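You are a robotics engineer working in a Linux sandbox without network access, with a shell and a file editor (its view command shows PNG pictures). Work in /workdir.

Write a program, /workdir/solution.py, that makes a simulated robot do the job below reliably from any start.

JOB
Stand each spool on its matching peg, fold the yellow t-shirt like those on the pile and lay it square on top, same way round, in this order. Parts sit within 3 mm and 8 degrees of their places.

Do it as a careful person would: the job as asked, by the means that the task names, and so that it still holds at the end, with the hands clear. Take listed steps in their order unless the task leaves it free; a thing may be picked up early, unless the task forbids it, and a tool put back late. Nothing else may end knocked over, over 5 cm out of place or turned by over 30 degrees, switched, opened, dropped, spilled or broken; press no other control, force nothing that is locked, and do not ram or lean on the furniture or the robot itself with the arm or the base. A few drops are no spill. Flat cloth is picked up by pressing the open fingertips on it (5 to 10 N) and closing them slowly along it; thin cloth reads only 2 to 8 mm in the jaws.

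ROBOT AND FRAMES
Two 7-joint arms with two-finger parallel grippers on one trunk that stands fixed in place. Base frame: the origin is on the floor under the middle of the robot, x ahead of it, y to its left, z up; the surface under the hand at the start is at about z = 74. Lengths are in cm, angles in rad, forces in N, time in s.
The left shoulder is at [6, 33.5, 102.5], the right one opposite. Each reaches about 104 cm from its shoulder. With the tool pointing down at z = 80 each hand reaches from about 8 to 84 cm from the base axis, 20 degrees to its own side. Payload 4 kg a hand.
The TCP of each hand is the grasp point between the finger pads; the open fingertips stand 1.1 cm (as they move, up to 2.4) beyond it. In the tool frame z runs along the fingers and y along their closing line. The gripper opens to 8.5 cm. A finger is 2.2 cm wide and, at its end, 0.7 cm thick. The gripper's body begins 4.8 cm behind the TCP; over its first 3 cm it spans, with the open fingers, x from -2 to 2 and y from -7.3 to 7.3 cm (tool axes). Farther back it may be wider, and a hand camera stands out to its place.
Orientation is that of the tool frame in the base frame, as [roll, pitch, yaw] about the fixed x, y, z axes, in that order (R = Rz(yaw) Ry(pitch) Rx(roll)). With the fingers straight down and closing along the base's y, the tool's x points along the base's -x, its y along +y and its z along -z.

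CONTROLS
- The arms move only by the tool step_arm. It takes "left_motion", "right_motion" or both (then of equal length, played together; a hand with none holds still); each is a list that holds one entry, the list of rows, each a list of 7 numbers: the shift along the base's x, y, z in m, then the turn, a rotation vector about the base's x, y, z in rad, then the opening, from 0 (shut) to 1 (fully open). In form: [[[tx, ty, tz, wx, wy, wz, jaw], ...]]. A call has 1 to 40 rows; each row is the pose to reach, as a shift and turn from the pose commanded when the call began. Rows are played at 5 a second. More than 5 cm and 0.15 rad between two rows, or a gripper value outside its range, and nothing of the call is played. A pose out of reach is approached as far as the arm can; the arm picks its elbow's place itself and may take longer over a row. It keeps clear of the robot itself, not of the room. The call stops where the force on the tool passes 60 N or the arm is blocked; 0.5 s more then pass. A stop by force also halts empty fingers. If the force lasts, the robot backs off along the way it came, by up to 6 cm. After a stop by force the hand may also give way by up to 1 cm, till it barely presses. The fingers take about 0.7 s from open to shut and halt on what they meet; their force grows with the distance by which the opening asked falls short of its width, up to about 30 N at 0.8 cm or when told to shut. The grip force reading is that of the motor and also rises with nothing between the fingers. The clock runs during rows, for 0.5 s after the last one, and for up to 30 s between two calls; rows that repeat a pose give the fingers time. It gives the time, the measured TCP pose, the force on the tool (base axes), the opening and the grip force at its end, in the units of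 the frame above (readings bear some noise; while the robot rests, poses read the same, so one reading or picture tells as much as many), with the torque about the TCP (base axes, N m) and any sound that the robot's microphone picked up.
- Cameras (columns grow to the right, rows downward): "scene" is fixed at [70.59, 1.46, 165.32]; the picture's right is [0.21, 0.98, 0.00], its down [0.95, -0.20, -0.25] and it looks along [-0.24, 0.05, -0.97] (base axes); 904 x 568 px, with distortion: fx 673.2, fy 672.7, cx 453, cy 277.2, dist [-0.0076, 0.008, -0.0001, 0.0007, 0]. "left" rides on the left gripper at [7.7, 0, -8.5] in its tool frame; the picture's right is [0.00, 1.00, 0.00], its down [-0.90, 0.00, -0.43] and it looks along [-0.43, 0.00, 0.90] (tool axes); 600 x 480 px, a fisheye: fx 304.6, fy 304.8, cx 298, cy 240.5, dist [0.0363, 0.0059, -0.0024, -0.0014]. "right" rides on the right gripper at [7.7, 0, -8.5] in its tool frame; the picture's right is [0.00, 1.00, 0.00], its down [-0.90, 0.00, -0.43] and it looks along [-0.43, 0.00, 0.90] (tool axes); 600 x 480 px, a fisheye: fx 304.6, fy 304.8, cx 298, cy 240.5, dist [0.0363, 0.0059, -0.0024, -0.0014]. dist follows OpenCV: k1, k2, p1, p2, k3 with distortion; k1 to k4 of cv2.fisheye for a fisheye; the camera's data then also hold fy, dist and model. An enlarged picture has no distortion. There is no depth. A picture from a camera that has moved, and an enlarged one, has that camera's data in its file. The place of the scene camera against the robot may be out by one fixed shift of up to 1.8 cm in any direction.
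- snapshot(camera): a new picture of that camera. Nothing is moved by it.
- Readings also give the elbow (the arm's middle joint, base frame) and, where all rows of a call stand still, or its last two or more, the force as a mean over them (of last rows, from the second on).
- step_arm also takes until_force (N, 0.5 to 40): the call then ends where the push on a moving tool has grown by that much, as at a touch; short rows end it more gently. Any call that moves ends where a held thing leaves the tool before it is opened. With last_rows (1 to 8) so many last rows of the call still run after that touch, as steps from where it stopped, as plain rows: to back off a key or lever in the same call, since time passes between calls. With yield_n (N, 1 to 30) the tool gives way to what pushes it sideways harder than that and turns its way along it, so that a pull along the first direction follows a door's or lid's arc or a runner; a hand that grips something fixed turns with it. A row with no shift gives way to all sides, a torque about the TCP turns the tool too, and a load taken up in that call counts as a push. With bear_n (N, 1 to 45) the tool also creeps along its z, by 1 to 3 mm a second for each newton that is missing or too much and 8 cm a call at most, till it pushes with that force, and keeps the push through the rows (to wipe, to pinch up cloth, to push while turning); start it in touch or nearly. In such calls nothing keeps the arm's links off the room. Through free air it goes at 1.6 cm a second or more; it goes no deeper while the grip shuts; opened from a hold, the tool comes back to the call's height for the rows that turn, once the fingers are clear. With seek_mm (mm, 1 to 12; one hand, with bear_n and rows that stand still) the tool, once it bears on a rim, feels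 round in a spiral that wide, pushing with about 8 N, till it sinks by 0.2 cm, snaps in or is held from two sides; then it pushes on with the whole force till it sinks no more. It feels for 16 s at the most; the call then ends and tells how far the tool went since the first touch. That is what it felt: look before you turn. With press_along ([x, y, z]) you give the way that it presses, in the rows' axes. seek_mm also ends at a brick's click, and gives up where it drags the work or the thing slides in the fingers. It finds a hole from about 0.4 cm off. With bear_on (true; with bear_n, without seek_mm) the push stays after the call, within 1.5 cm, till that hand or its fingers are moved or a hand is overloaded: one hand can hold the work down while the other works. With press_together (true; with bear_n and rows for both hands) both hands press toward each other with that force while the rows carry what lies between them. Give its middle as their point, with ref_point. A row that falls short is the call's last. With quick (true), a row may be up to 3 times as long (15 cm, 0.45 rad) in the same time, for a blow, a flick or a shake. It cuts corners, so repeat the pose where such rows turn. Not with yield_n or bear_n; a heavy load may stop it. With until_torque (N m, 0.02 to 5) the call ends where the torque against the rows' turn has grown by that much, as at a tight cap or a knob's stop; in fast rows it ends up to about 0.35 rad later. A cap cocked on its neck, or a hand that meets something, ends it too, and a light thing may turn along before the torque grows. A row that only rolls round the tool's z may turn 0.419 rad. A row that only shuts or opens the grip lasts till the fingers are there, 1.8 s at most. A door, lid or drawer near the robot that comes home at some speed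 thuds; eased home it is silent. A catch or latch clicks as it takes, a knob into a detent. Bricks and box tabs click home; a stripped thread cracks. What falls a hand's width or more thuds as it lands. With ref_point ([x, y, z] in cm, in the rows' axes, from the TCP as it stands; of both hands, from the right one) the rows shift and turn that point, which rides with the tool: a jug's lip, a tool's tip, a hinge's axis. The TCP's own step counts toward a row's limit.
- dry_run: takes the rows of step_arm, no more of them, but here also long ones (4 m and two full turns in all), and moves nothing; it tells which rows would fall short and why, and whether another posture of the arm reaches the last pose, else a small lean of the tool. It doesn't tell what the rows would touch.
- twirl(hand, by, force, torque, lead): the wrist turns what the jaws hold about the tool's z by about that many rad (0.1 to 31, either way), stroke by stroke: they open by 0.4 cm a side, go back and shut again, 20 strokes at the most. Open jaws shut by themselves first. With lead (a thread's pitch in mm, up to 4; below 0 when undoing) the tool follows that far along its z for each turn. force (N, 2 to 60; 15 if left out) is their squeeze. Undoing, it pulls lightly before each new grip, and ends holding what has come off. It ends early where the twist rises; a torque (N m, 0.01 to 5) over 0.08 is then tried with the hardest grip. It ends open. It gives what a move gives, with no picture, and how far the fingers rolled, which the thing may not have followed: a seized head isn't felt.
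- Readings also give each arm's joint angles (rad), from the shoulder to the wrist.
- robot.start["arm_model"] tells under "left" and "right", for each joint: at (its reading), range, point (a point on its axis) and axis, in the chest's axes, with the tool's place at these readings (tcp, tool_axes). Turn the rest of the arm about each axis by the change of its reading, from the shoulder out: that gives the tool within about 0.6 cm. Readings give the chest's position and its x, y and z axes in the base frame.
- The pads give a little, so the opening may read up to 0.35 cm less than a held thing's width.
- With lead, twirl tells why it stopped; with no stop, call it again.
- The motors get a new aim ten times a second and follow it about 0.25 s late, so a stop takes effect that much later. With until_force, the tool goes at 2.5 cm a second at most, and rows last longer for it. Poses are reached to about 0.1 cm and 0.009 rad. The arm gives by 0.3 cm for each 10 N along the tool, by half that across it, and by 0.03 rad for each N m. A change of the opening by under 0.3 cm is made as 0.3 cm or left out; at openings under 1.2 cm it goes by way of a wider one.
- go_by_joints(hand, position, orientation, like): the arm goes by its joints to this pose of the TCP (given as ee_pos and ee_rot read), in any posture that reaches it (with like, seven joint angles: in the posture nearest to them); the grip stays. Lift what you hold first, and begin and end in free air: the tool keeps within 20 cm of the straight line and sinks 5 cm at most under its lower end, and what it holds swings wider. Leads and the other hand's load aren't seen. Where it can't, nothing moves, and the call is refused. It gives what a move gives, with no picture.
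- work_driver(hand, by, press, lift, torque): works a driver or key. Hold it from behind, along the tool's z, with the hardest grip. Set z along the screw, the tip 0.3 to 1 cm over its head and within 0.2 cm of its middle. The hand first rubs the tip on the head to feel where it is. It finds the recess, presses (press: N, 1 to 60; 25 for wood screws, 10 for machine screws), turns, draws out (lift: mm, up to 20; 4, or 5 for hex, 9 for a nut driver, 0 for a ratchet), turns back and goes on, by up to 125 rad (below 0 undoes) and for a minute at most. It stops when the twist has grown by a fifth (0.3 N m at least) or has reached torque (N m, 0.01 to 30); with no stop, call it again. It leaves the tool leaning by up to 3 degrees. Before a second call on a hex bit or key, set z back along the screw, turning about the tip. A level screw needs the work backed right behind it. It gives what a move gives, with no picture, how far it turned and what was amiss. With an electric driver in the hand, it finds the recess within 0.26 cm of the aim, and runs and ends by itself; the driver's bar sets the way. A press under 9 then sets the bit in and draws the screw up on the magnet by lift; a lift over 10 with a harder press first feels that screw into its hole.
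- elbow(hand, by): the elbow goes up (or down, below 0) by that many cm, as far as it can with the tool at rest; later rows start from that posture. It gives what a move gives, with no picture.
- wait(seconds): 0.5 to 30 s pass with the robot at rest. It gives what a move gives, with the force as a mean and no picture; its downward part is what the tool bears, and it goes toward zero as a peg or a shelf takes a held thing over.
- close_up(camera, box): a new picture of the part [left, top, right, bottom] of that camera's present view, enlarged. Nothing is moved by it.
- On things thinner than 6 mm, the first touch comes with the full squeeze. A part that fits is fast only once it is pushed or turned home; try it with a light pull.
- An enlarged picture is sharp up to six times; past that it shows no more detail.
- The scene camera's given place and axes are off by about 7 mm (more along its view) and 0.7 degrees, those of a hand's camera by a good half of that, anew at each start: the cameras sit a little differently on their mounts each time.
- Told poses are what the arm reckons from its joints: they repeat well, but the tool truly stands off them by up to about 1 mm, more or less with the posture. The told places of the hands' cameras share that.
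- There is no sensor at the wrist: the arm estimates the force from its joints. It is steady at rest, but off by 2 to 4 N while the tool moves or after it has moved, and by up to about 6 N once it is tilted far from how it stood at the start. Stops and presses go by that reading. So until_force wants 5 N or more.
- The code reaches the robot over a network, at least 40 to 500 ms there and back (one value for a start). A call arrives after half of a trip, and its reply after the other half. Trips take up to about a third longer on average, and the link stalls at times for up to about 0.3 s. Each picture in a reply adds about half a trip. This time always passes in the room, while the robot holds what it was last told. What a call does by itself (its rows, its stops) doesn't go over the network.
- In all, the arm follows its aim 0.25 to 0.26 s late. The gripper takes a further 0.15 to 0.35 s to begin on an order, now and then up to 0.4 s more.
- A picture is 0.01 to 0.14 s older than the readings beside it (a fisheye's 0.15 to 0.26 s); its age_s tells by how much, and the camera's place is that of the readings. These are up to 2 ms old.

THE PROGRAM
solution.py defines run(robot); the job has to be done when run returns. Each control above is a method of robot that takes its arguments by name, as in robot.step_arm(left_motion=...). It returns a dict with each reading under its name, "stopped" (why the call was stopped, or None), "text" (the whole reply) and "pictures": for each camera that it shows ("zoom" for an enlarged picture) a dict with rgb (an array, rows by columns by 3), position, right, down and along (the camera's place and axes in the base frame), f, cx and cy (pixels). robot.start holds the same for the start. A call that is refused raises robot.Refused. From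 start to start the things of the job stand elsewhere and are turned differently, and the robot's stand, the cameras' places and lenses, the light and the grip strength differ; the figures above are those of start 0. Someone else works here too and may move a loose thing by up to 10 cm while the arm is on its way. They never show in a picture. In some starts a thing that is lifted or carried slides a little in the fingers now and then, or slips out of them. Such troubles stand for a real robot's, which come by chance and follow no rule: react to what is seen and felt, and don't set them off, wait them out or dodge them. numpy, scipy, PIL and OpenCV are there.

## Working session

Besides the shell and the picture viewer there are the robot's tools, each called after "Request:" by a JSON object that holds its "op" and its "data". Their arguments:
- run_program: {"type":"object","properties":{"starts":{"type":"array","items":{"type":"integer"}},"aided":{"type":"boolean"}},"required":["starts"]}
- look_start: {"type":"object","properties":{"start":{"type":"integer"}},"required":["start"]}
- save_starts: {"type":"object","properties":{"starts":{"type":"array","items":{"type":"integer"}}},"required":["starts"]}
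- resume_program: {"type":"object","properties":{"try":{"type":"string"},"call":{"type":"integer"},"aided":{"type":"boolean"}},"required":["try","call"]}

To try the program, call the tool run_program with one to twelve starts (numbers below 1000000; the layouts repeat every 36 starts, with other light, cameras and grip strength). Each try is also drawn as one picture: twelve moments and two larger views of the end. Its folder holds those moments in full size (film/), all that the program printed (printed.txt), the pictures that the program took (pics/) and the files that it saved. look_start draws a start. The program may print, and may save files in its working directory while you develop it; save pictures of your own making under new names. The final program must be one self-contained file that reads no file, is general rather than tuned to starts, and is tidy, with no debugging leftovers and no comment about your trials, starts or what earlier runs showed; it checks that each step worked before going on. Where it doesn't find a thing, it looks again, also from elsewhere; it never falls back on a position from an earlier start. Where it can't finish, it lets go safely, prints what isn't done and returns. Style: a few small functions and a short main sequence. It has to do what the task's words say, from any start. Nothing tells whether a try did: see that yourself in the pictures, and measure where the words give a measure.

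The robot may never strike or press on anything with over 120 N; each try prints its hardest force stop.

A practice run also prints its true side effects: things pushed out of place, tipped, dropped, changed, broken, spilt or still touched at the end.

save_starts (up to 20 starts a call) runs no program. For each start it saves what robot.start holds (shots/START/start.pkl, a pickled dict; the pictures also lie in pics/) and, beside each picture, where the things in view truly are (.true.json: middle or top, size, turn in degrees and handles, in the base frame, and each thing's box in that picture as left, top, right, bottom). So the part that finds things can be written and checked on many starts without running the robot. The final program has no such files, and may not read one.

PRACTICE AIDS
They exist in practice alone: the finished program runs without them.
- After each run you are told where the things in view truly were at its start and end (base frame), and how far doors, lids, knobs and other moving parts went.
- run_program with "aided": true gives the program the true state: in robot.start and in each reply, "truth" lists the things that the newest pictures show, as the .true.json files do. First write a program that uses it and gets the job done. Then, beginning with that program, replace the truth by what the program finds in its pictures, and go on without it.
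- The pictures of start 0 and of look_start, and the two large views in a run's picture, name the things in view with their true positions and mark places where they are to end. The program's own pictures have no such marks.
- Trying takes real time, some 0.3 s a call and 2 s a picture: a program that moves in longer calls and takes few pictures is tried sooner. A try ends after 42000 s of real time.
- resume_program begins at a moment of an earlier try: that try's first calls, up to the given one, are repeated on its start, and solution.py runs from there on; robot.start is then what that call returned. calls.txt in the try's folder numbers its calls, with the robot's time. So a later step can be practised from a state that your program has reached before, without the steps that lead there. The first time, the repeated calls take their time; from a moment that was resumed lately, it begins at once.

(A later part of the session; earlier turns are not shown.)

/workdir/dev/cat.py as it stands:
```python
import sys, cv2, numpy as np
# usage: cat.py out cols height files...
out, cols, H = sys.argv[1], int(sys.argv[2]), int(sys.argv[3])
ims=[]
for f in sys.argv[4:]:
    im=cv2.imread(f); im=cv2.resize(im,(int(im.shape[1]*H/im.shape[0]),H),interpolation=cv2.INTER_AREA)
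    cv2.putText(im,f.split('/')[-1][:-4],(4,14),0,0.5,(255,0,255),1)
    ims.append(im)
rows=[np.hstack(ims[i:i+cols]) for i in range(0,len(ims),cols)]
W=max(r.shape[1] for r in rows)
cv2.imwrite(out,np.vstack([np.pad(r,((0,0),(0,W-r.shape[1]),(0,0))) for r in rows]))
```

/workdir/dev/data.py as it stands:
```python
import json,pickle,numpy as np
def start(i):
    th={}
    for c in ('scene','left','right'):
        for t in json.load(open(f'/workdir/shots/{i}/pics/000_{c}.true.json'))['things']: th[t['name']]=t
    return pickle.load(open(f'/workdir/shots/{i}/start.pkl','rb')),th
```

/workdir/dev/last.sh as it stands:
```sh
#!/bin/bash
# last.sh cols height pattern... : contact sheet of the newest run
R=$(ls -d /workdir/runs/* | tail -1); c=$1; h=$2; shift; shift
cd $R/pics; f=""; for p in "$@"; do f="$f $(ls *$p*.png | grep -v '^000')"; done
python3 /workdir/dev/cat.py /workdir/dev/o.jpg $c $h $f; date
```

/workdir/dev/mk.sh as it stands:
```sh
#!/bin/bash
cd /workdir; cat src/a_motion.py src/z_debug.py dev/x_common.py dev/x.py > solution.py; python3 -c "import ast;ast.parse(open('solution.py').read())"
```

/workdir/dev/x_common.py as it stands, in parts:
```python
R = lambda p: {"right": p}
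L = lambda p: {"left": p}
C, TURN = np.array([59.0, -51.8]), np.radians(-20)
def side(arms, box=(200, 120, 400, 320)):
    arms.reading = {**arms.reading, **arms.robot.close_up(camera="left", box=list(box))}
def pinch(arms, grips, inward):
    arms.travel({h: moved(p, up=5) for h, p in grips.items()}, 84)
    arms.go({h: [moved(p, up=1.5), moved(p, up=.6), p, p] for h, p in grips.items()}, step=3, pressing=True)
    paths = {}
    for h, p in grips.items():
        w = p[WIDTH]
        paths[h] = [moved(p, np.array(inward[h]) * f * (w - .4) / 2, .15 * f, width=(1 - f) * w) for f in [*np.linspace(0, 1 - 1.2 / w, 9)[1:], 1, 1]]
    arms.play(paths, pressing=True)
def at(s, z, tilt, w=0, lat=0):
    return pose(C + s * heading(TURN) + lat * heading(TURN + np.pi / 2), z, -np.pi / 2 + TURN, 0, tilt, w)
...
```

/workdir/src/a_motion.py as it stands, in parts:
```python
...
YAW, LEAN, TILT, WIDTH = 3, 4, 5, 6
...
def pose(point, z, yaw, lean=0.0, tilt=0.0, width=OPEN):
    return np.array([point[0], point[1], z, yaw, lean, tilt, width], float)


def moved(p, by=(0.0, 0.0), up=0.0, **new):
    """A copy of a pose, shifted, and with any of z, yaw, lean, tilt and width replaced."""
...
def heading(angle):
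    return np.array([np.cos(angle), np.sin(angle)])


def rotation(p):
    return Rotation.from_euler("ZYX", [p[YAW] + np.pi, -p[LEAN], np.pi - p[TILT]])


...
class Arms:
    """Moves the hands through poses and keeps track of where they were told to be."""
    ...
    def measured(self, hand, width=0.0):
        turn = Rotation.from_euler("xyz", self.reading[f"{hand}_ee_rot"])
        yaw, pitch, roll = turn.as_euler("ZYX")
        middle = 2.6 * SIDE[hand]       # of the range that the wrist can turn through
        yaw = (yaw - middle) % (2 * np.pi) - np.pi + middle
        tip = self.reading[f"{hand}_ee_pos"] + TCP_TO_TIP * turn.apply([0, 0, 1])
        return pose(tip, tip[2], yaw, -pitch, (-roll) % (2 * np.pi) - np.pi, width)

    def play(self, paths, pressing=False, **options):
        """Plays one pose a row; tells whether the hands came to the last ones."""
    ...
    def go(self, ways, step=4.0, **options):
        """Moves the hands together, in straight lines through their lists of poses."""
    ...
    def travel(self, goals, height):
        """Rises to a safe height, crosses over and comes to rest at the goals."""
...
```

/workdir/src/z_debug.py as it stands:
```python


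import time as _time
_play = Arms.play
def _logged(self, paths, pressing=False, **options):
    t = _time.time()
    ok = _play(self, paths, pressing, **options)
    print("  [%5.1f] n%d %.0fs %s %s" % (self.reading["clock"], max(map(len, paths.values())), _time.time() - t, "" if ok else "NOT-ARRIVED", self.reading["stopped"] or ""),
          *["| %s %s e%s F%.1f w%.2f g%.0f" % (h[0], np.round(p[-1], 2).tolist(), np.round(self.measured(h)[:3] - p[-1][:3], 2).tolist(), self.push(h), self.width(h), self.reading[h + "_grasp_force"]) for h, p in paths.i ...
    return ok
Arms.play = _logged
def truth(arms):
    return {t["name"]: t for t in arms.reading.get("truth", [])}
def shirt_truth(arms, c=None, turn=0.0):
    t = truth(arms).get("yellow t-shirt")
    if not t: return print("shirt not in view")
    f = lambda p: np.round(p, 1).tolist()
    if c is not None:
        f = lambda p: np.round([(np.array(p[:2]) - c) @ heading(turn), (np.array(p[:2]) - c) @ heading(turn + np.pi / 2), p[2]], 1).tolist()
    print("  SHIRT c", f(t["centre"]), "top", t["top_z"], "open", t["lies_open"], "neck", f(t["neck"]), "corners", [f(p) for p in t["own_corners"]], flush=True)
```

Request:
{"op": "resume_program", "data": {"try": "009_start7", "call": 52, "aided": true}}

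```text
start 7: the program ran to its end; ended at 107 s after 18 calls; force stops 0; side effects: none; picture: runs/013_start7/film.png
truly, at the start (base frame, cm): red spool middle [56.0, 7.6, 76.0], turned -67.0 degrees; white spool middle [64.9, 13.3, 76.0], turned -54.0 degrees; blue spool middle [54.1, 14.2, 76.0], turned 58.0 degrees; orange spool middle [50.2, 31.0, 76.0], turned -147.0 degrees; green spool middle [77.7, 12.5, 76.0], turned -150.0 degrees; yellow t-shirt middle [67.5, -15.0, 74.2], its own corners (two of the hem, then the upper outer ends) [[47.0, -30.0, 74.2], [47.0, 0.1, 74.3], [77.6, 8.1, 74.3], [77.6, -38.0, 74.3]], the middle of its top edge [85.5, -15.0, 74.2], 100% lying open; spool holder middle [64.0, 24.5, 76.3], turned 0.0 degrees; folded green t-shirt middle [59.0, -51.8, 77.0], turned -110.0 degrees
truly, at the end (base frame, cm): red spool middle [56.0, 7.6, 76.0], turned -67.0 degrees; white spool middle [64.9, 13.3, 76.0], turned -54.0 degrees; blue spool middle [54.1, 14.2, 76.0], turned 58.0 degrees; orange spool middle [50.2, 31.0, 76.0], turned -147.0 degrees; green spool middle [77.7, 12.5, 76.0], turned -150.0 degrees; yellow t-shirt middle [60.2, -52.1, 79.6], its own corners (two of the hem, then the upper outer ends) [[64.9, -55.7, 79.4], [64.2, -63.9, 74.3], [67.8, -53.2, 80.1], [65.9, -54.9, 80.4]], the middle of its top edge [68.3, -53.4, 80.4], 29% lying open; spool holder middle [64.0, 24.5, 76.3], turned 0.0 degrees; folded green t-shirt middle [57.1, -51.1, 77.0], turned -110.0 degrees; folded blue t-shirt middle [59.3, -51.5, 75.0], turned -113.0 degrees
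  [ 76.2] n27 13s   | l [56.0, 12.0, 92.0, 1.57, 1.5, 0.0, 8.5] e[-0.08, -0.01, -0.01] F2.4 w8.44 g0
  [ 78.7] n9 4s   | r [49.7, -15.2, 79.0, -4.71, 0.0, -0.08, 4.8] e[0.0, 0.05, -0.06] F2.9 w4.72 g0
  [ 80.3] n5 14s   | r [49.7, -15.2, 74.0, -4.71, 0.0, -0.08, 4.8] e[0.12, -0.0, 0.27] F6.5 w4.72 g1
  [ 83.5] n10 60s   | r [51.9, -15.2, 74.15, -4.71, 0.0, -0.08, 0.0] e[0.04, 0.06, 0.5] F9.7 w0.40 g13
  [ 86.9] n14 53s   | r [66.84, -15.2, 99.0, -4.71, 0.0, 0.0, 0.0] e[0.05, -0.04, -0.05] F-0.3 w0.40 g12
  [ 92.0] n22 65s   | r [76.85, -58.3, 98.0, -1.92, 0.0, 0.3, 0.0] e[0.04, 0.03, -0.02] F0.4 w0.36 g11
  SHIRT c [19.0, 0.3, 88.8] top 99.5 open 0.13 neck [19.0, 1.6, 79.8] corners [[13.9, -1.1, 78.8], [17.9, -6.6, 77.9], [21.5, 5.3, 86.2], [19.0, -3.5, 85.4]]
  [ 94.7] n9 33s   | r [70.28, -55.9, 87.5, -1.92, 0.0, 0.4, 0.0] e[-0.0, -0.03, 0.08] F0.5 w0.36 g12
  SHIRT c [16.2, 0.2, 79.4] top 89.0 open 0.19 neck [20.5, 0.7, 74.1] corners [[14.6, -1.9, 75.1], [18.7, -7.5, 74.1], [18.4, 0.7, 74.1], [17.4, -1.3, 74.3]]
  [ 96.7] n5 29s   | r [62.76, -53.17, 85.5, -1.92, 0.0, 0.55, 0.0] e[0.06, 0.01, 0.06] F1.3 w0.36 g12
  SHIRT c [11.2, 0.0, 79.1] top 86.8 open 0.23 neck [18.0, 1.2, 74.2] corners [[14.4, -2.0, 74.9], [16.0, -9.0, 74.2], [17.0, 1.0, 74.3], [16.1, -1.2, 75.1]]
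  [101.5] n8 93s   | r [50.92, -48.86, 79.7, -1.92, 0.0, 0.8, 0.0] e[0.03, 0.01, 0.1] F1.3 w0.36 g12
  SHIRT c [1.0, 0.1, 79.8] top 84.5 open 0.28 neck [9.2, 1.7, 80.3] corners [[6.9, -1.6, 79.4], [9.1, -9.8, 74.6], [8.7, 1.7, 80.0], [7.5, -0.6, 80.4]]
  [102.8] n8 20s NOT-ARRIVED  | r [45.75, -46.98, 88.7, -1.92, 0.0, 0.8, 2.0] e[5.06, -1.92, -8.67] F0.1 w1.95 g0
  [106.8] n14 34s   | r [63.7, -53.51, 98.0, -3.49, 0.1, 0.0, 8.5] e[0.06, 0.01, -0.02] F-0.7 w8.53 g0
  SHIRT c [1.2, 0.1, 79.6] top 84.5 open 0.29 neck [9.3, 1.7, 80.4] corners [[6.9, -1.6, 79.4], [9.0, -9.6, 74.3], [8.7, 1.7, 80.1], [7.5, -0.6, 80.4]]
```

```bash
cd /workdir && dev/last.sh 4 380 zoom
```

```text
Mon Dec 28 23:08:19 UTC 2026
```

View /workdir/dev/o.jpg

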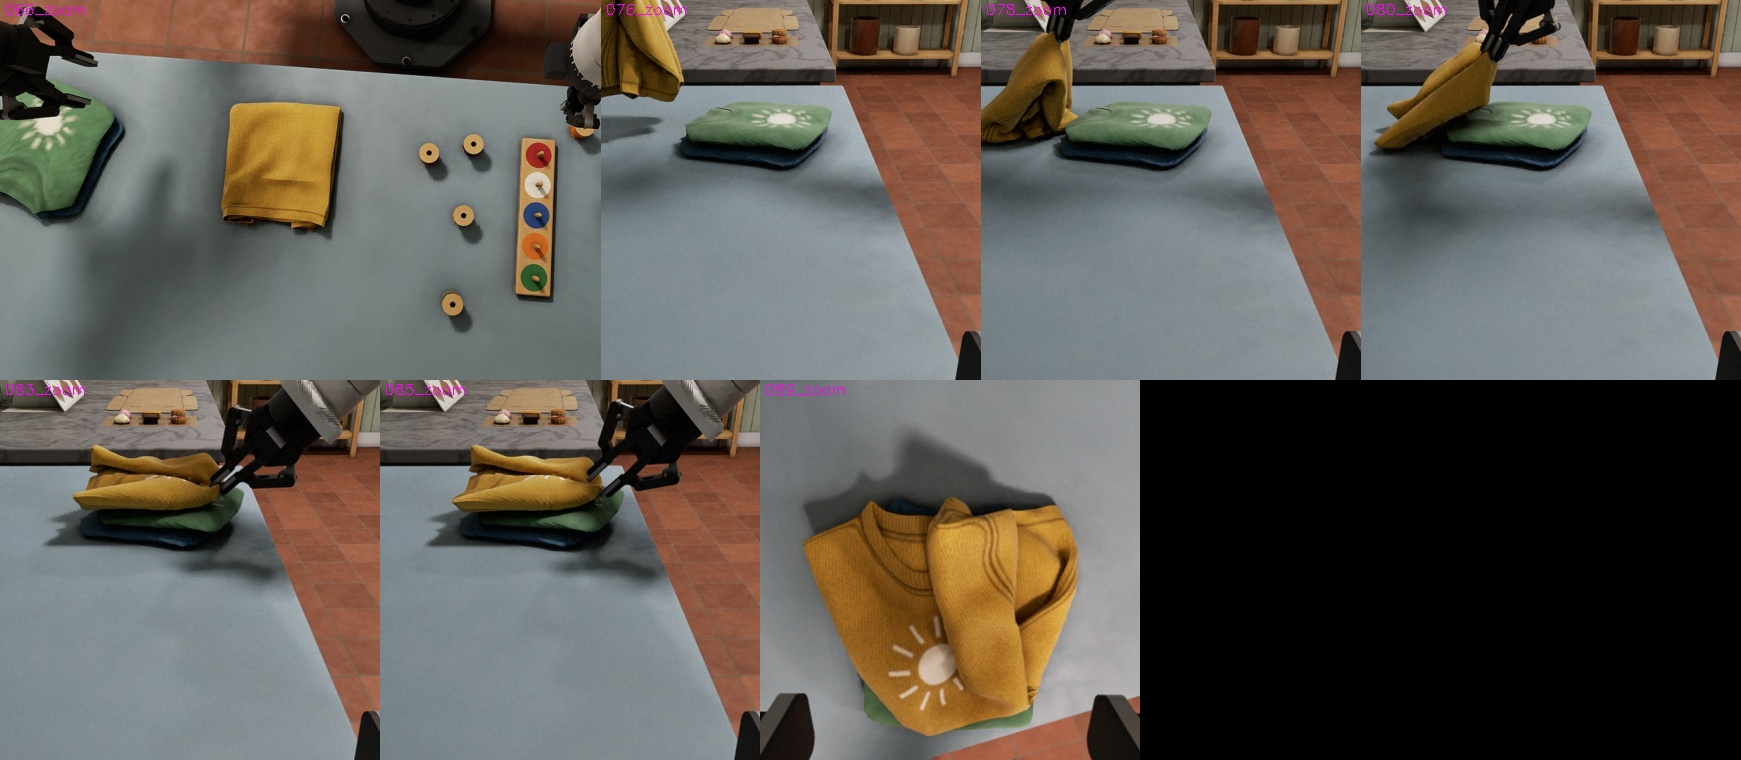

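```bash
cd /workdir && grep -ho "w 0\.[0-9]* g [0-9.]*" runs/008_start7/printed.txt runs/009_start7/printed.txt runs/010_start7/printed.txt | tr '\n' ';'; echo; grep -ho "w[23]\.[0-9]* g[0-9]*" runs/012_start*/printed.txt | tr '\n' ';'; echo; cat > /tmp/p.py <<'EOF'
import sys; sys.path.insert(0,'dev')
from data import *
for i in range(36):
    s,t=start(i)
    g=t['folded green t-shirt']; y=t['yellow t-shirt']
    c=np.array(g['centre'][:2]); turn=np.radians(g.get('yaw_deg',g.get('turn',g.get('yaw',0)))+90)
    a=np.array([np.cos(turn),np.sin(turn)]); b=np.array([-a[1],a[0]])
    d=lambda p: np.linalg.norm(np.r_[p-[6,33.5],23])
    print(i, y['own_corners'][0][0], round(y['centre'][1]), c, round(np.degrees(turn)), 'nearL %.0f midL %.0f farL %.0f'%(d(c-9*a+7*b),d(c+7*b),d(c+9*a+7*b)))
print(g)
EOF
python3 /tmp/p.py
```

```text
w 0.4 g 10.7;w 0.4 g 10.9;w 0.4 g 10.5;w 0.4 g 11.2;w 0.36 g 7.9;w 0.4 g 10.6;w 0.36 g 7.8;w 0.4 g 10.8;w 0.61 g 17.1;w 0.71 g 18.3;w 0.53 g 39.7;w 0.67 g 18.6;w 0.53 g 39.6;w 0.67 g 18.2;w 0.53 g 39.6;w 0.67 g 17.8;w 0.36 g 39.7;w 0.36 g 40.3;w 0.32 g 39.5;w 0.32 g 39.9;w 0.32 g 39.7;
w2.92 g30;w2.92 g30;w2.92 g30;w2.92 g30;w3.01 g30;w2.95 g30;w2.95 g30;w2.95 g30;w2.99 g28;w2.99 g28;w2.99 g28;w2.99 g27;w2.88 g28;w2.88 g28;w2.88 g28;w2.88 g28;w2.91 g30;w2.91 g29;w2.91 g29;w2.91 g30;w3.01 g30;w3.01 g30;w3.01 g30;w3.01 g29;w2.88 g35;w2.88 g35;w2.88 g35;w2.88 g34;w2.97 g34;w2.97 g35;w2.97 g35;w2.97 g35;Traceback (most recent call last):
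  File "/tmp/p.py", line 5, in <module>
    g=t['folded green t-shirt']; y=t['yellow t-shirt']
      ~^^^^^^^^^^^^^^^^^^^^^^^^
KeyError: 'folded green t-shirt'
```

```bash
cd /workdir && cat > /tmp/p.py <<'EOF'
import sys; sys.path.insert(0,'dev')
from data import *
for i in range(36):
    s,t=start(i)
    g=[v for k,v in t.items() if k.startswith('folded')]; y=t['yellow t-shirt']
    if not g: print(i,'-',list(t)); continue
    g=g[0]
    if i<3: print(g)
    key=[k for k in g if 'yaw' in k or 'turn' in k][0]
    c=np.array(g['centre'][:2]); turn=np.radians(g[key]+90)
    a=np.array([np.cos(turn),np.sin(turn)]); b=np.array([-a[1],a[0]])
    d=lambda p: np.linalg.norm(np.r_[p-[6,33.5],23])
    print(i, round(y['own_corners'][0][0]), round(y['centre'][1]), c, round(np.degrees(turn)), 'nearL %.0f midL %.0f farL %.0f'%(d(c-9*a+7*b),d(c+7*b),d(c+9*a+7*b)))
EOF
python3 /tmp/p.py
```

```text
0 - ['red spool', 'white spool', 'blue spool', 'orange spool', 'green spool', 'yellow t-shirt', 'spool holder']
1 - ['red spool', 'white spool', 'blue spool', 'orange spool', 'green spool', 'yellow t-shirt', 'spool holder']
2 - ['red spool', 'white spool', 'blue spool', 'orange spool', 'green spool', 'yellow t-shirt', 'spool holder']
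3 47 -10 [ 59.3 -45.4] -15 nearL 87 midL 94 farL 101
4 - ['red spool', 'white spool', 'blue spool', 'orange spool', 'green spool', 'yellow t-shirt', 'spool holder']
5 - ['red spool', 'white spool', 'blue spool', 'orange spool', 'green spool', 'yellow t-shirt', 'spool holder']
6 47 -20 [ 58.  -53.8] 4 nearL 94 midL 98 farL 103
7 47 -15 [ 59.  -51.8] -20 nearL 92 midL 99 farL 106
8 - ['red spool', 'white spool', 'blue spool', 'orange spool', 'green spool', 'yellow t-shirt', 'spool holder']
9 - ['red spool', 'white spool', 'blue spool', 'orange spool', 'green spool', 'yellow t-shirt', 'spool holder']
10 - ['red spool', 'white spool', 'blue spool', 'orange spool', 'green spool', 'yellow t-shirt', 'spool holder']
11 - ['red spool', 'white spool', 'blue spool', 'orange spool', 'green spool', 'yellow t-shirt', 'spool holder']
12 - ['red spool', 'white spool', 'blue spool', 'orange spool', 'green spool', 'yellow t-shirt', 'spool holder']
13 - ['red spool', 'white spool', 'blue spool', 'orange spool', 'green spool', 'yellow t-shirt', 'spool holder']
14 - ['red spool', 'white spool', 'blue spool', 'orange spool', 'green spool', 'yellow t-shirt', 'spool holder']
15 - ['red spool', 'white spool', 'blue spool', 'orange spool', 'green spool', 'yellow t-shirt', 'spool holder']
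16 52 -25 [ 67.6 -62.8] -6 nearL 106 midL 111 farL 117
17 - ['red spool', 'white spool', 'blue spool', 'orange spool', 'green spool', 'yellow t-shirt', 'spool holder']
18 - ['red spool', 'white spool', 'blue spool', 'orange spool', 'green spool', 'yellow t-shirt', 'spool holder']
19 - ['red spool', 'white spool', 'blue spool', 'orange spool', 'green spool', 'yellow t-shirt', 'spool holder']
20 - ['red spool', 'white spool', 'blue spool', 'orange spool', 'green spool', 'yellow t-shirt', 'spool holder']
21 47 -20 [ 60.5 -54.1] 5 nearL 96 midL 100 farL 104
22 47 -10 [ 58.6 -46.5] 12 nearL 89 midL 92 farL 96
23 - ['red spool', 'white spool', 'blue spool', 'orange spool', 'green spool', 'yellow t-shirt', 'spool holder']
24 47 -25 [ 55.9 -58. ] 2 nearL 97 midL 101 farL 105
25 - ['red spool', 'white spool', 'blue spool', 'orange spool', 'green spool', 'yellow t-shirt', 'spool holder']
26 - ['red spool', 'white spool', 'blue spool', 'orange spool', 'green spool', 'yellow t-shirt', 'spool holder']
27 47 -15 [ 58.9 -52.5] 4 nearL 94 midL 98 farL 102
28 - ['red spool', 'white spool', 'blue spool', 'orange spool', 'green spool', 'yellow t-shirt', 'spool holder']
29 - ['red spool', 'white spool', 'blue spool', 'orange spool', 'green spool', 'yellow t-shirt', 'spool holder']
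30 - ['red spool', 'white spool', 'blue spool', 'orange spool', 'green spool', 'yellow t-shirt', 'spool holder']
31 - ['red spool', 'white spool', 'blue spool', 'orange spool', 'green spool', 'yellow t-shirt', 'spool holder']
32 47 -25 [ 69.1 -63.5] 14 nearL 109 midL 112 farL 115
33 - ['red spool', 'white spool', 'blue spool', 'orange spool', 'green spool', 'yellow t-shirt', 'spool holder']
34 - ['red spool', 'white spool', 'blue spool', 'orange spool', 'green spool', 'yellow t-shirt', 'spool holder']
35 47 -20 [ 56.3 -53.8] -2 nearL 93 midL 98 farL 103
```

```bash
cd /workdir && python3 - <<'EOF'
s=open('src/z_debug.py').read()
s=s.replace('''    return ok
Arms.play''','''    if not ok: print("   TEXT", self.reading["text"][:400].replace("\\n", " | "))
    return ok
Arms.play''')
open('src/z_debug.py','w').write(s)
EOF
cat > dev/x.py <<'EOF'
def run(robot):
    arms = Arms(robot)
    arms.go(L([pose((40, 8), 96, np.pi / 2 + .6, 1.2)]))
    box = (170, 90, 430, 350)
    look = lambda: (side(arms, box), robot.close_up(camera="scene", box=[60,150,400,480]), shirt_truth(arms, C, TURN))
    pinch(arms, R(pose((58.3, -6.5 - 3.8 + 2.6), 74.1, -np.pi, 0.1, .06, 5.2)), R((0, -1)))
    look()
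    p = arms.aim["right"]; n = 14.5
    arms.go(R([moved(p, (0, -n * (1 - np.cos(t))), n * np.sin(t) * .95) for t in np.linspace(0, 1.57, 6)[1:]]), step=2.5)
    look()
    def on(lat, z, tilt, s=0, f=1): return pose(C + s * heading(TURN) + lat * heading(TURN + np.pi / 2), z, -np.pi + TURN * f, .1, tilt, 0)
    arms.go(R([pose((60, -28), 89, -np.pi - .1, .1, -.2, 0), pose((62, -35), 87.5, -np.pi - .25, .1, -.3, 0)]), step=2.5)
    look()
    arms.go(R([on(9, 87.5, -.3), on(3, 87, -.4)]), step=2.5)
    look()
    arms.go(R([on(-3.5, 84, -.55), on(-7.3, 80, -.7)]), step=2.5)
    look()
    p = arms.aim["right"]; a = heading(TURN + np.pi / 2)
    arms.play(R([moved(p, up=.3, width=2.5)] * 2 + [moved(p, -a * k, .3, width=2.5) for k in (1, 2.5, 4, 5)] + [moved(p, -a * 5.5, k, width=2.5) for k in (2, 5, 9)]))
    arms.go(R([pose(C + 5 * heading(TURN), 98, TURN - np.pi, .1)]))
    robot.close_up(camera="right", box=[170, 80, 430, 340])
    look()
EOF
dev/mk.sh; python3 - <<'EOF'
exec(open('/workdir/src/a_motion.py').read())
print(rotation(pose((0,0),0,-np.pi,0,.3)).apply([0,0,1]), rotation(pose((0,0),0,np.pi/2+.6,1.2,0)).apply([-.43,0,.9]))
EOF
```

```text
[ 0.         -0.29552021 -0.95533649] [ 0.38566286 -0.56372184 -0.72689879]
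```

```bash
cd /workdir && sed -i 's/pose((40, 8), 96, np.pi \/ 2 + .6, 1.2)/pose((56, 14), 92, np.pi \/ 2, 1.5)/; s/box = (170, 90, 430, 350)/box = (190, 130, 410, 350)/' dev/x.py && dev/mk.sh
```

```text
(no output)
```

Request:
{"op": "resume_program", "data": {"try": "009_start7", "call": 52, "aided": true}}

```text
start 7: the program ran to its end; ended at 102 s after 23 calls; force stops 0; side effects: none; picture: runs/014_start7/film.png
truly, at the start (base frame, cm): red spool middle [56.0, 7.6, 76.0], turned -67.0 degrees; white spool middle [64.9, 13.3, 76.0], turned -54.0 degrees; blue spool middle [54.1, 14.2, 76.0], turned 58.0 degrees; orange spool middle [50.2, 31.0, 76.0], turned -147.0 degrees; green spool middle [77.7, 12.5, 76.0], turned -150.0 degrees; yellow t-shirt middle [67.5, -15.0, 74.2], its own corners (two of the hem, then the upper outer ends) [[47.0, -30.0, 74.2], [47.0, 0.1, 74.3], [77.6, 8.1, 74.3], [77.6, -38.0, 74.3]], the middle of its top edge [85.5, -15.0, 74.2], 100% lying open; spool holder middle [64.0, 24.5, 76.3], turned 0.0 degrees; folded green t-shirt middle [59.0, -51.8, 77.0], turned -110.0 degrees
truly, at the end (base frame, cm): red spool middle [56.0, 7.6, 76.0], turned -67.0 degrees; white spool middle [64.9, 13.3, 76.0], turned -54.0 degrees; blue spool middle [54.1, 14.2, 76.0], turned 58.0 degrees; orange spool middle [50.2, 31.0, 76.0], turned -147.0 degrees; green spool middle [77.7, 12.5, 76.0], turned -150.0 degrees; yellow t-shirt middle [58.3, -51.5, 79.4], its own corners (two of the hem, then the upper outer ends) [[71.1, -45.4, 75.2], [64.6, -56.7, 78.8], [60.9, -47.5, 79.0], [61.7, -52.3, 78.6]], the middle of its top edge [66.8, -53.1, 79.8], 29% lying open; spool holder middle [64.0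, 24.5, 76.3], turned 0.0 degrees; folded green t-shirt middle [59.0, -51.8, 77.0], turned -110.0 degrees; folded blue t-shirt middle [59.3, -51.6, 75.0], turned -113.0 degrees
  [ 76.7] n27 13s   | l [56.0, 14.0, 92.0, 1.57, 1.5, 0.0, 8.5] e[-0.06, 0.02, -0.02] F2.1 w8.53 g0
  [ 80.6] n16 7s   | r [58.3, -7.7, 79.1, -3.14, 0.1, 0.06, 5.2] e[-0.01, -0.01, -0.05] F1.8 w5.27 g0
  [ 82.2] n5 17s   | r [58.3, -7.7, 74.1, -3.14, 0.1, 0.06, 5.2] e[0.08, -0.02, 0.35] F7.4 w5.31 g1
  [ 85.4] n10 57s   | r [58.3, -10.1, 74.25, -3.14, 0.1, 0.06, 0.0] e[0.2, 0.43, 0.67] F11.0 w0.63 g21
  SHIRT c [-13.2, 34.3, 75.1] top 77.8 open 0.25 neck [-4.8, 38.1, 74.2] corners [[-2.6, 34.7, 75.3], [-4.6, 40.8, 74.5], [-10.8, 29.4, 74.8], [-13.3, 39.0, 74.5]]
  [ 88.7] n10 42s   | r [58.3, -24.59, 88.02, -3.14, 0.1, 0.06, 0.0] e[0.05, -0.02, 0.0] F-0.4 w0.61 g20
  SHIRT c [-10.4, 25.8, 81.3] top 90.6 open 0.14 neck [-3.1, 30.6, 79.8] corners [[-0.7, 28.4, 74.8], [-3.4, 30.9, 83.1], [-9.8, 25.6, 75.5], [-8.6, 25.3, 85.9]]
  [ 91.2] n6 27s   | r [62.0, -35.0, 87.5, -3.39, 0.1, -0.3, 0.0] e[0.02, 0.05, -0.03] F0.1 w0.61 g20
  SHIRT c [-4.7, 18.6, 80.5] top 90.0 open 0.17 neck [3.2, 22.7, 79.1] corners [[1.9, 27.9, 74.9], [1.4, 13.9, 80.0], [-4.2, 19.3, 75.2], [-0.9, 17.8, 79.0]]
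  [ 93.7] n7 36s   | r [60.03, -48.98, 87.0, -3.49, 0.1, -0.4, 0.0] e[0.08, 0.01, 0.02] F0.0 w0.61 g20
  SHIRT c [-0.8, 7.7, 80.9] top 90.0 open 0.21 neck [7.7, 8.2, 79.7] corners [[8.9, 16.4, 74.8], [5.7, 1.3, 79.7], [0.1, 10.2, 76.8], [2.4, 7.4, 79.8]]
  [ 96.1] n6 43s   | r [56.5, -58.66, 80.0, -3.49, 0.1, -0.7, 0.0] e[0.09, -0.07, 0.06] F0.5 w0.61 g20
  SHIRT c [-0.7, 0.2, 79.5] top 84.7 open 0.28 neck [7.7, 1.3, 79.8] corners [[9.2, 10.1, 75.2], [6.8, -2.7, 78.9], [0.3, 4.7, 79.0], [2.7, 0.5, 78.6]]
  [ 99.0] n9 38s   | r [54.62, -63.83, 89.0, -3.49, 0.1, -0.7, 2.5] e[-0.02, -0.02, 0.06] F-0.8 w2.52 g0
  [100.9] n6 3s   | r [63.7, -53.51, 98.0, -3.49, 0.1, -0.0, 8.5] e[0.04, -0.13, 0.01] F-0.6 w8.53 g0
  SHIRT c [-0.8, 0.0, 79.4] top 83.6 open 0.29 neck [7.8, 1.4, 79.8] corners [[9.2, 10.2, 75.2], [6.9, -2.7, 78.8], [0.3, 4.7, 79.0], [2.7, 0.5, 78.6]]
```

```bash
cd /workdir && dev/last.sh 5 300 zoom
```

```text
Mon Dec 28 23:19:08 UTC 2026
```

View /workdir/dev/o.jpg

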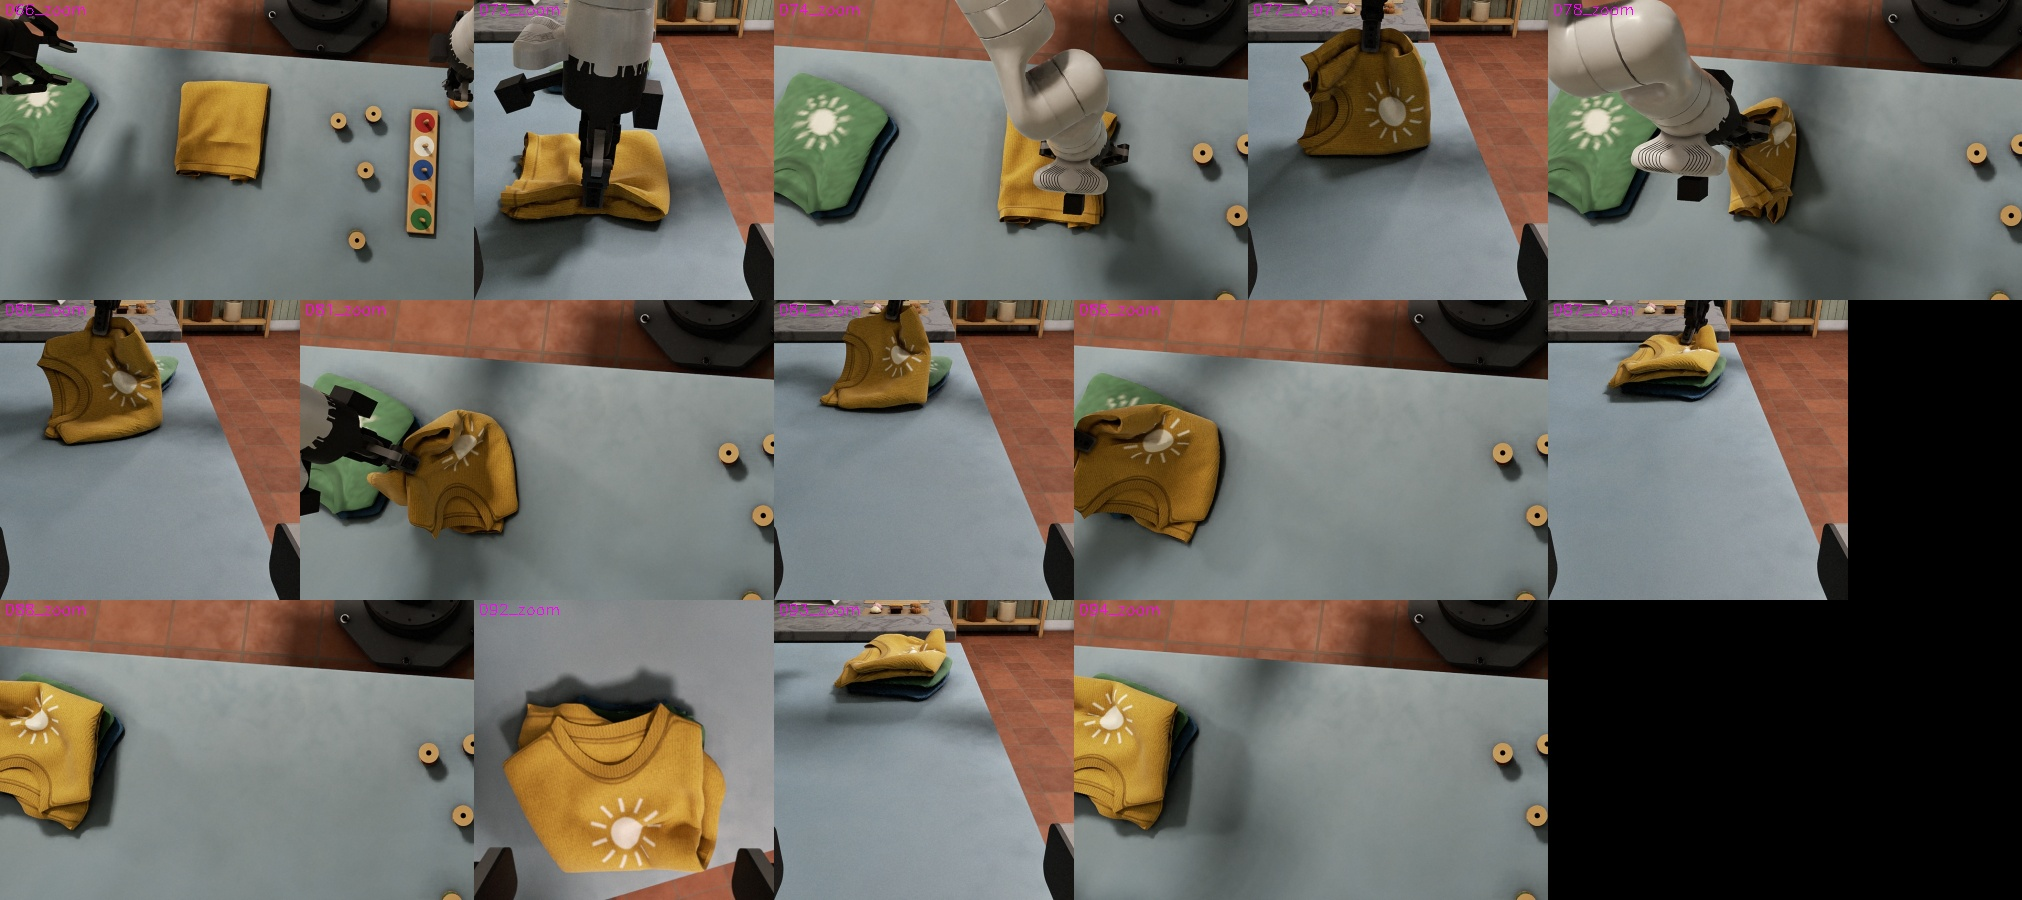

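```bash
cd /workdir && cat > dev/x.py <<'EOF'
def run(robot):
    arms = Arms(robot)
    arms.go(L([pose((56, 14), 92, np.pi / 2, 1.5)]))
    box = (190, 110, 410, 330)
    look = lambda: (side(arms, box), robot.close_up(camera="scene", box=[60,150,400,480]), shirt_truth(arms, C, TURN))
    pinch(arms, R(pose((68.6 - 4.0 + 2.6, -15.3), 74.0, -1.5 * np.pi, 0, .06, 5.2)), R((-1, 0)))
    p = arms.aim["right"]; n = 16.5
    arms.go(R([moved(p, (-n * (1 - np.cos(t)) * .9, 0), n * np.sin(t) * .95) for t in np.linspace(0, 1.57, 6)[1:]] + [moved(p, (-n * .9, 0), z=98.5, tilt=0)]), step=3)
    look()
    arms.go(R([at(-9, 99, 0)]), step=3)
    look()
    n = 18
    way = [at(-9 + n * (1 - .1 * np.sin(2 * t)) * np.sin(t), 78.3 + 1.2 * t / 1.57 + n * (1 - .1 * np.sin(2 * t)) * np.cos(t), -.2 * t / 1.57) for t in np.linspace(0, 1.57, 9)]
    arms.go(R(way[:5]), step=2.5)
    look()
    arms.go(R(way[5:]), step=2.5)
    p = arms.aim["right"]; a = heading(TURN)
    arms.play(R([moved(p, up=.3, width=2.5)] * 2 + [moved(p, a * k, .3, width=2.5) for k in (1, 2.5, 4, 5)] + [moved(p, a * 5.5, k, width=2.5) for k in (2, 5, 9)]))
    arms.go(R([pose(C - 2 * heading(TURN), 98, TURN - np.pi, .1)]))
    robot.close_up(camera="right", box=[170, 80, 430, 340])
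    look()
EOF
dev/mk.sh
```

```text
(no output)
```

Request:
{"op": "resume_program", "data": {"try": "009_start7", "call": 52, "aided": true}}

```text
start 7: the program ran to its end; ended at 105 s after 19 calls; force stops 0; side effects: none; picture: runs/015_start7/film.png
truly, at the start (base frame, cm): red spool middle [56.0, 7.6, 76.0], turned -67.0 degrees; white spool middle [64.9, 13.3, 76.0], turned -54.0 degrees; blue spool middle [54.1, 14.2, 76.0], turned 58.0 degrees; orange spool middle [50.2, 31.0, 76.0], turned -147.0 degrees; green spool middle [77.7, 12.5, 76.0], turned -150.0 degrees; yellow t-shirt middle [67.5, -15.0, 74.2], its own corners (two of the hem, then the upper outer ends) [[47.0, -30.0, 74.2], [47.0, 0.1, 74.3], [77.6, 8.1, 74.3], [77.6, -38.0, 74.3]], the middle of its top edge [85.5, -15.0, 74.2], 100% lying open; spool holder middle [64.0, 24.5, 76.3], turned 0.0 degrees; folded green t-shirt middle [59.0, -51.8, 77.0], turned -110.0 degrees
truly, at the end (base frame, cm): red spool middle [56.0, 7.6, 76.0], turned -67.0 degrees; white spool middle [64.9, 13.3, 76.0], turned -54.0 degrees; blue spool middle [54.1, 14.2, 76.0], turned 58.0 degrees; orange spool middle [50.2, 31.0, 76.0], turned -147.0 degrees; green spool middle [77.7, 12.5, 76.0], turned -150.0 degrees; yellow t-shirt middle [54.9, -45.0, 77.5], its own corners (two of the hem, then the upper outer ends) [[60.2, -50.9, 79.3], [62.9, -53.8, 79.4], [55.6, -37.4, 75.4], [46.6, -39.4, 76.0]], the middle of its top edge [47.2, -33.7, 74.8], 39% lying open; spool holder middle [64.0, 24.5, 76.3], turned 0.0 degrees; folded green t-shirt middle [59.0, -51.8, 77.0], turned -110.0 degrees; folded blue t-shirt middle [59.3, -51.6, 75.0], turned -113.0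 degrees
  [ 76.7] n27 10s   | l [56.0, 14.0, 92.0, 1.57, 1.5, 0.0, 8.5] e[-0.06, 0.02, -0.02] F2.1 w8.53 g0
  [ 79.4] n10 4s   | r [67.2, -15.3, 79.0, -4.71, 0.0, 0.06, 5.2] e[0.03, 0.04, 0.02] F2.8 w5.31 g0
  [ 81.1] n5 10s   | r [67.2, -15.3, 74.0, -4.71, 0.0, 0.06, 5.2] e[0.02, -0.01, 0.03] F2.7 w5.31 g0
  [ 83.8] n10 37s   | r [64.8, -15.3, 74.15, -4.71, 0.0, 0.06, 0.0] e[0.15, -0.0, 0.31] F3.9 w0.32 g40
  [ 87.0] n13 47s   | r [49.95, -15.3, 98.5, -4.71, 0.0, 0.0, 0.0] e[0.02, -0.02, 0.02] F-0.4 w0.32 g40
  SHIRT c [-21.7, 30.6, 88.8] top 100.3 open 0.14 neck [-20.2, 31.4, 97.9] corners [[-18.3, 30.2, 96.8], [-17.5, 31.6, 96.8], [-20.6, 25.6, 89.2], [-22.2, 35.3, 89.9]]
  [ 92.7] n22 63s   | r [50.54, -48.72, 99.0, -1.92, 0.0, 0.0, 0.0] e[0.04, -0.07, -0.05] F-0.1 w0.32 g40
  SHIRT c [-10.6, 5.3, 82.4] top 100.8 open 0.22 neck [-17.1, 13.6, 75.1] corners [[-9.0, 1.1, 92.3], [-9.9, 0.0, 94.5], [-7.8, 12.2, 75.3], [-16.0, 8.1, 76.6]]
  [ 96.0] n10 40s   | r [61.3, -52.64, 90.36, -1.92, 0.0, -0.1, 0.0] e[-0.0, -0.06, -0.03] F0.5 w0.32 g40
  SHIRT c [-7.6, 5.0, 79.2] top 92.4 open 0.31 neck [-17.1, 13.6, 75.2] corners [[-1.0, 0.6, 83.0], [-0.1, -0.6, 86.4], [-7.9, 12.4, 75.4], [-16.1, 8.0, 76.1]]
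  [ 98.8] n8 37s   | r [67.45, -54.88, 79.51, -1.92, 0.0, -0.2, 0.0] e[-0.01, 0.01, -0.04] F0.6 w0.32 g40
  [100.5] n9 23s NOT-ARRIVED  | r [72.62, -56.76, 88.51, -1.92, 0.0, -0.2, 2.5] e[-4.09, 1.46, -8.69] F0.8 w2.52 g0
   TEXT clock: 100.5 | left_ee_pos: [55.97, 16.38, 92.17] | left_ee_rot: [3.112, -1.496, -1.545] | left_force: [-0.4, -0.6, 1.4] | left_torque: [0.11, -0.07, 0.15] | left_gripper_width: 8.53 | left_grasp_force: 0.1 | left_joint angles: [-0.504, 1.134, -0.382, 1.553, 2.075, -1.381, -0.583] | left_elbow: [39.0, 51.91, 120.49] | right_ee_pos: [68.96, -55.46, 82.13] | right_ee_rot: [-2.948, -0.004, 1.229] | right_force: [-1.0, 0.7
  [104.0] n13 26s   | r [57.12, -51.12, 98.0, -3.49, 0.1, 0.0, 8.5] e[-0.02, 0.02, -0.08] F0.0 w8.53 g0
  SHIRT c [-6.2, 5.0, 77.5] top 82.0 open 0.39 neck [-17.3, 13.0, 74.8] corners [[0.8, 1.3, 79.3], [4.3, -0.5, 79.4], [-8.1, 12.4, 75.4], [-15.9, 7.4, 76.0]]
```

```bash
cd /workdir && dev/last.sh 5 320 zoom
```

```text
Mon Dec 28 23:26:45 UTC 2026
```

View /workdir/dev/o.jpg

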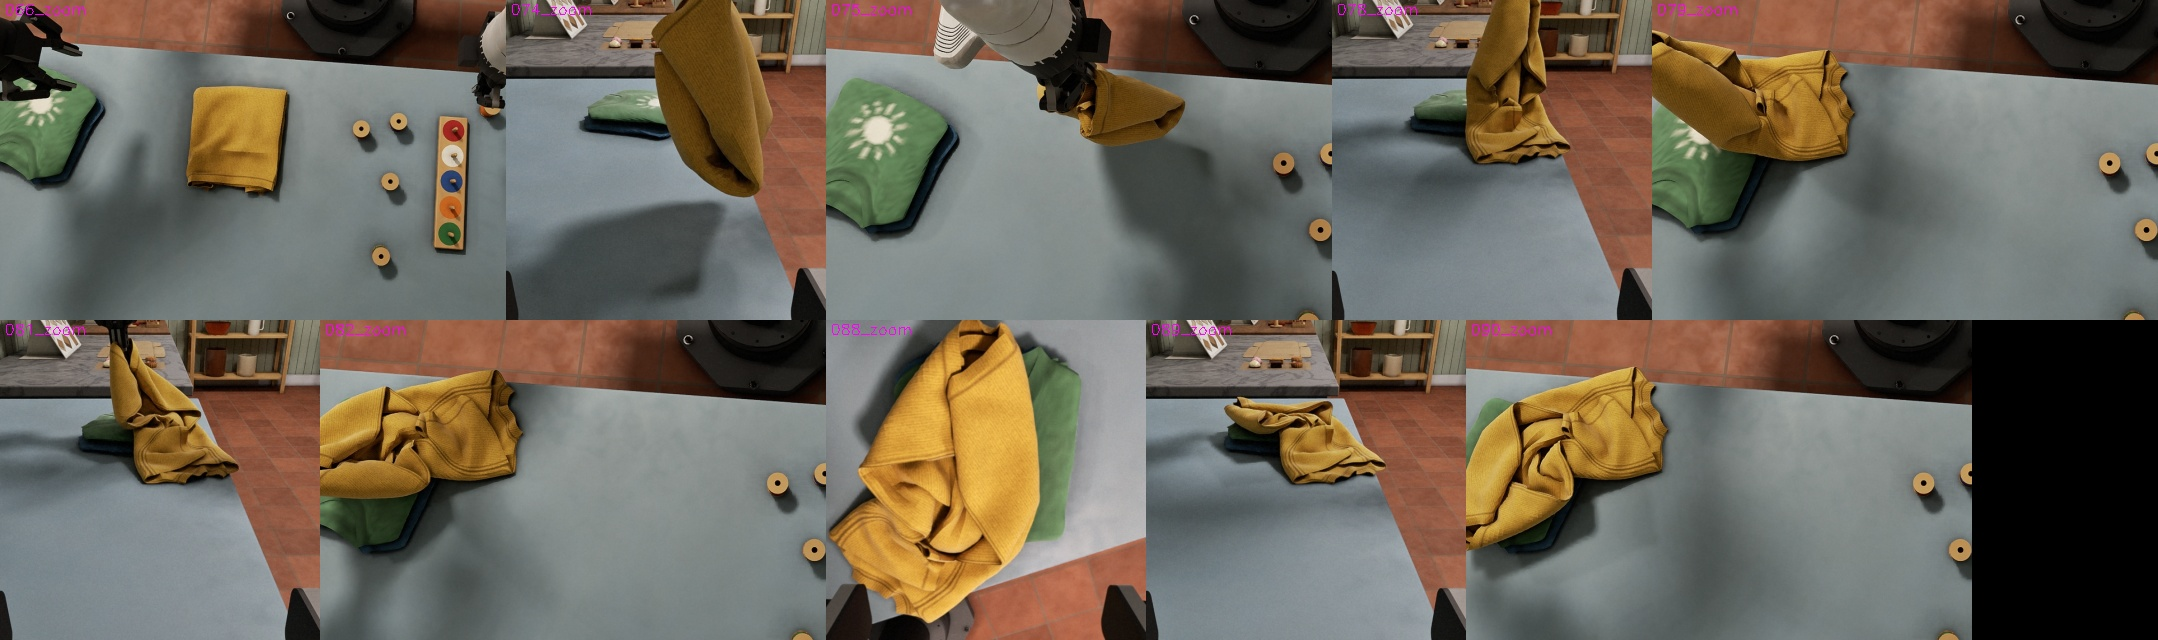

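```bash
cd /workdir && sed -i 's/self.reading\["text"\]\[:400\]/self.reading["text"][-500:]/' src/z_debug.py && cat > dev/x.py <<'EOF'
def run(robot):
    arms = Arms(robot)
    arms.go(L([pose((56, 14), 92, np.pi / 2, 1.5)]))
    box = (190, 130, 410, 350)
    look = lambda: (side(arms, box), robot.close_up(camera="scene", box=[60,150,400,480]), shirt_truth(arms))
    p = pose((58.3, -15.3), 78, -1.55 * np.pi, 0.0, 0, 8.5)
    arms.travel(R(p), 84)
    arms.go(R([moved(p, z=74.6)]), step=1.5)
    arms.play(R([arms.aim["right"]] * 6), bear_n=8, pressing=True)
    p = arms.measured("right", 8.5); arms.aim["right"] = p
    arms.go(R([moved(p, yaw=p[YAW] + np.pi / 2)]), pressing=True)
    look()
    arms.go(R([moved(p, yaw=p[YAW] + np.pi)]), pressing=True)
    arms.go(R([moved(arms.aim["right"], z=84)]))
    look()
    robot.snapshot(camera="right")
EOF
dev/mk.sh
```

```text
(no output)
```

Request:
{"op": "resume_program", "data": {"try": "009_start7", "call": 52, "aided": true}}

```text
start 7: the program ran to its end; ended at 92 s after 12 calls; force stops 0; side effects: none; picture: runs/016_start7/film.png
truly, at the start (base frame, cm): red spool middle [56.0, 7.6, 76.0], turned -67.0 degrees; white spool middle [64.9, 13.3, 76.0], turned -54.0 degrees; blue spool middle [54.1, 14.2, 76.0], turned 58.0 degrees; orange spool middle [50.2, 31.0, 76.0], turned -147.0 degrees; green spool middle [77.7, 12.5, 76.0], turned -150.0 degrees; yellow t-shirt middle [67.5, -15.0, 74.2], its own corners (two of the hem, then the upper outer ends) [[47.0, -30.0, 74.2], [47.0, 0.1, 74.3], [77.6, 8.1, 74.3], [77.6, -38.0, 74.3]], the middle of its top edge [85.5, -15.0, 74.2], 100% lying open; spool holder middle [64.0, 24.5, 76.3], turned 0.0 degrees; folded green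 t-shirt middle [59.0, -51.8, 77.0], turned -110.0 degrees
truly, at the end (base frame, cm): red spool middle [56.0, 7.6, 76.0], turned -67.0 degrees; white spool middle [64.9, 13.3, 76.0], turned -54.0 degrees; blue spool middle [54.1, 14.2, 76.0], turned 58.0 degrees; orange spool middle [50.2, 31.0, 76.0], turned -147.0 degrees; green spool middle [77.7, 12.5, 76.0], turned -150.0 degrees; yellow t-shirt middle [58.8, -14.8, 75.1], its own corners (two of the hem, then the upper outer ends) [[49.5, -9.1, 75.0], [47.9, -15.3, 74.6], [59.4, -9.2, 74.8], [56.5, -19.0, 75.1]], the middle of its top edge [49.5, -13.1, 74.2], 27% lying open; spool holder middle [64.0, 24.5, 76.3], turned 0.0 degrees; folded green t-shirt middle [59.0, -51.8, 77.0], turned -110.0 degrees; folded blue t-shirt middle [59.3, -51.6, 75.0], turned -113.0 degrees
  [ 76.7] n27 10s   | l [56.0, 14.0, 92.0, 1.57, 1.5, 0.0, 8.5] e[-0.06, 0.02, -0.02] F2.1 w8.53 g0
  [ 79.5] n10 4s   | r [58.3, -15.3, 78.0, -4.87, 0.0, 0.0, 8.5] e[0.05, 0.01, -0.03] F2.1 w8.48 g0
  [ 80.8] n3 6s   | r [58.3, -15.3, 74.6, -4.87, 0.0, 0.0, 8.5] e[0.02, -0.05, -0.06] F1.5 w8.53 g0
  [ 82.7] n6 21s   | r [58.3, -15.3, 74.6, -4.87, 0.0, 0.0, 8.5] e[0.01, 0.01, -0.93] F3.4 w8.53 g1
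  [ 86.0] n13 50s   | r [58.31, -15.29, 73.67, -3.3, 0.0, 0.0, 8.5] e[-0.01, -0.01, -0.02] F0.9 w8.53 g1
  SHIRT c [58.7, -15.7, 75.1] top 77.5 open 0.27 neck [60.0, -6.3, 74.2] corners [[63.9, -6.2, 75.1], [57.7, -4.8, 74.6], [64.4, -16.0, 74.8], [54.5, -13.6, 75.2]]
  [ 89.8] n13 57s   | r [58.31, -15.29, 73.67, -1.73, 0.0, 0.0, 8.5] e[0.01, -0.07, -0.04] F2.7 w8.53 g0
  [ 91.2] n3 16s   | r [58.31, -15.29, 84.0, -1.73, 0.0, 0.0, 8.5] e[-0.03, -0.11, -0.03] F0.1 w8.48 g0
  SHIRT c [58.8, -14.8, 75.1] top 77.5 open 0.27 neck [49.5, -13.1, 74.2] corners [[49.5, -9.1, 75.0], [47.9, -15.3, 74.6], [59.4, -9.2, 74.8], [56.5, -19.0, 75.1]]
```

```bash
cd /workdir && dev/last.sh 5 320 zoom
```

```text
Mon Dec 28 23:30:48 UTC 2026
```

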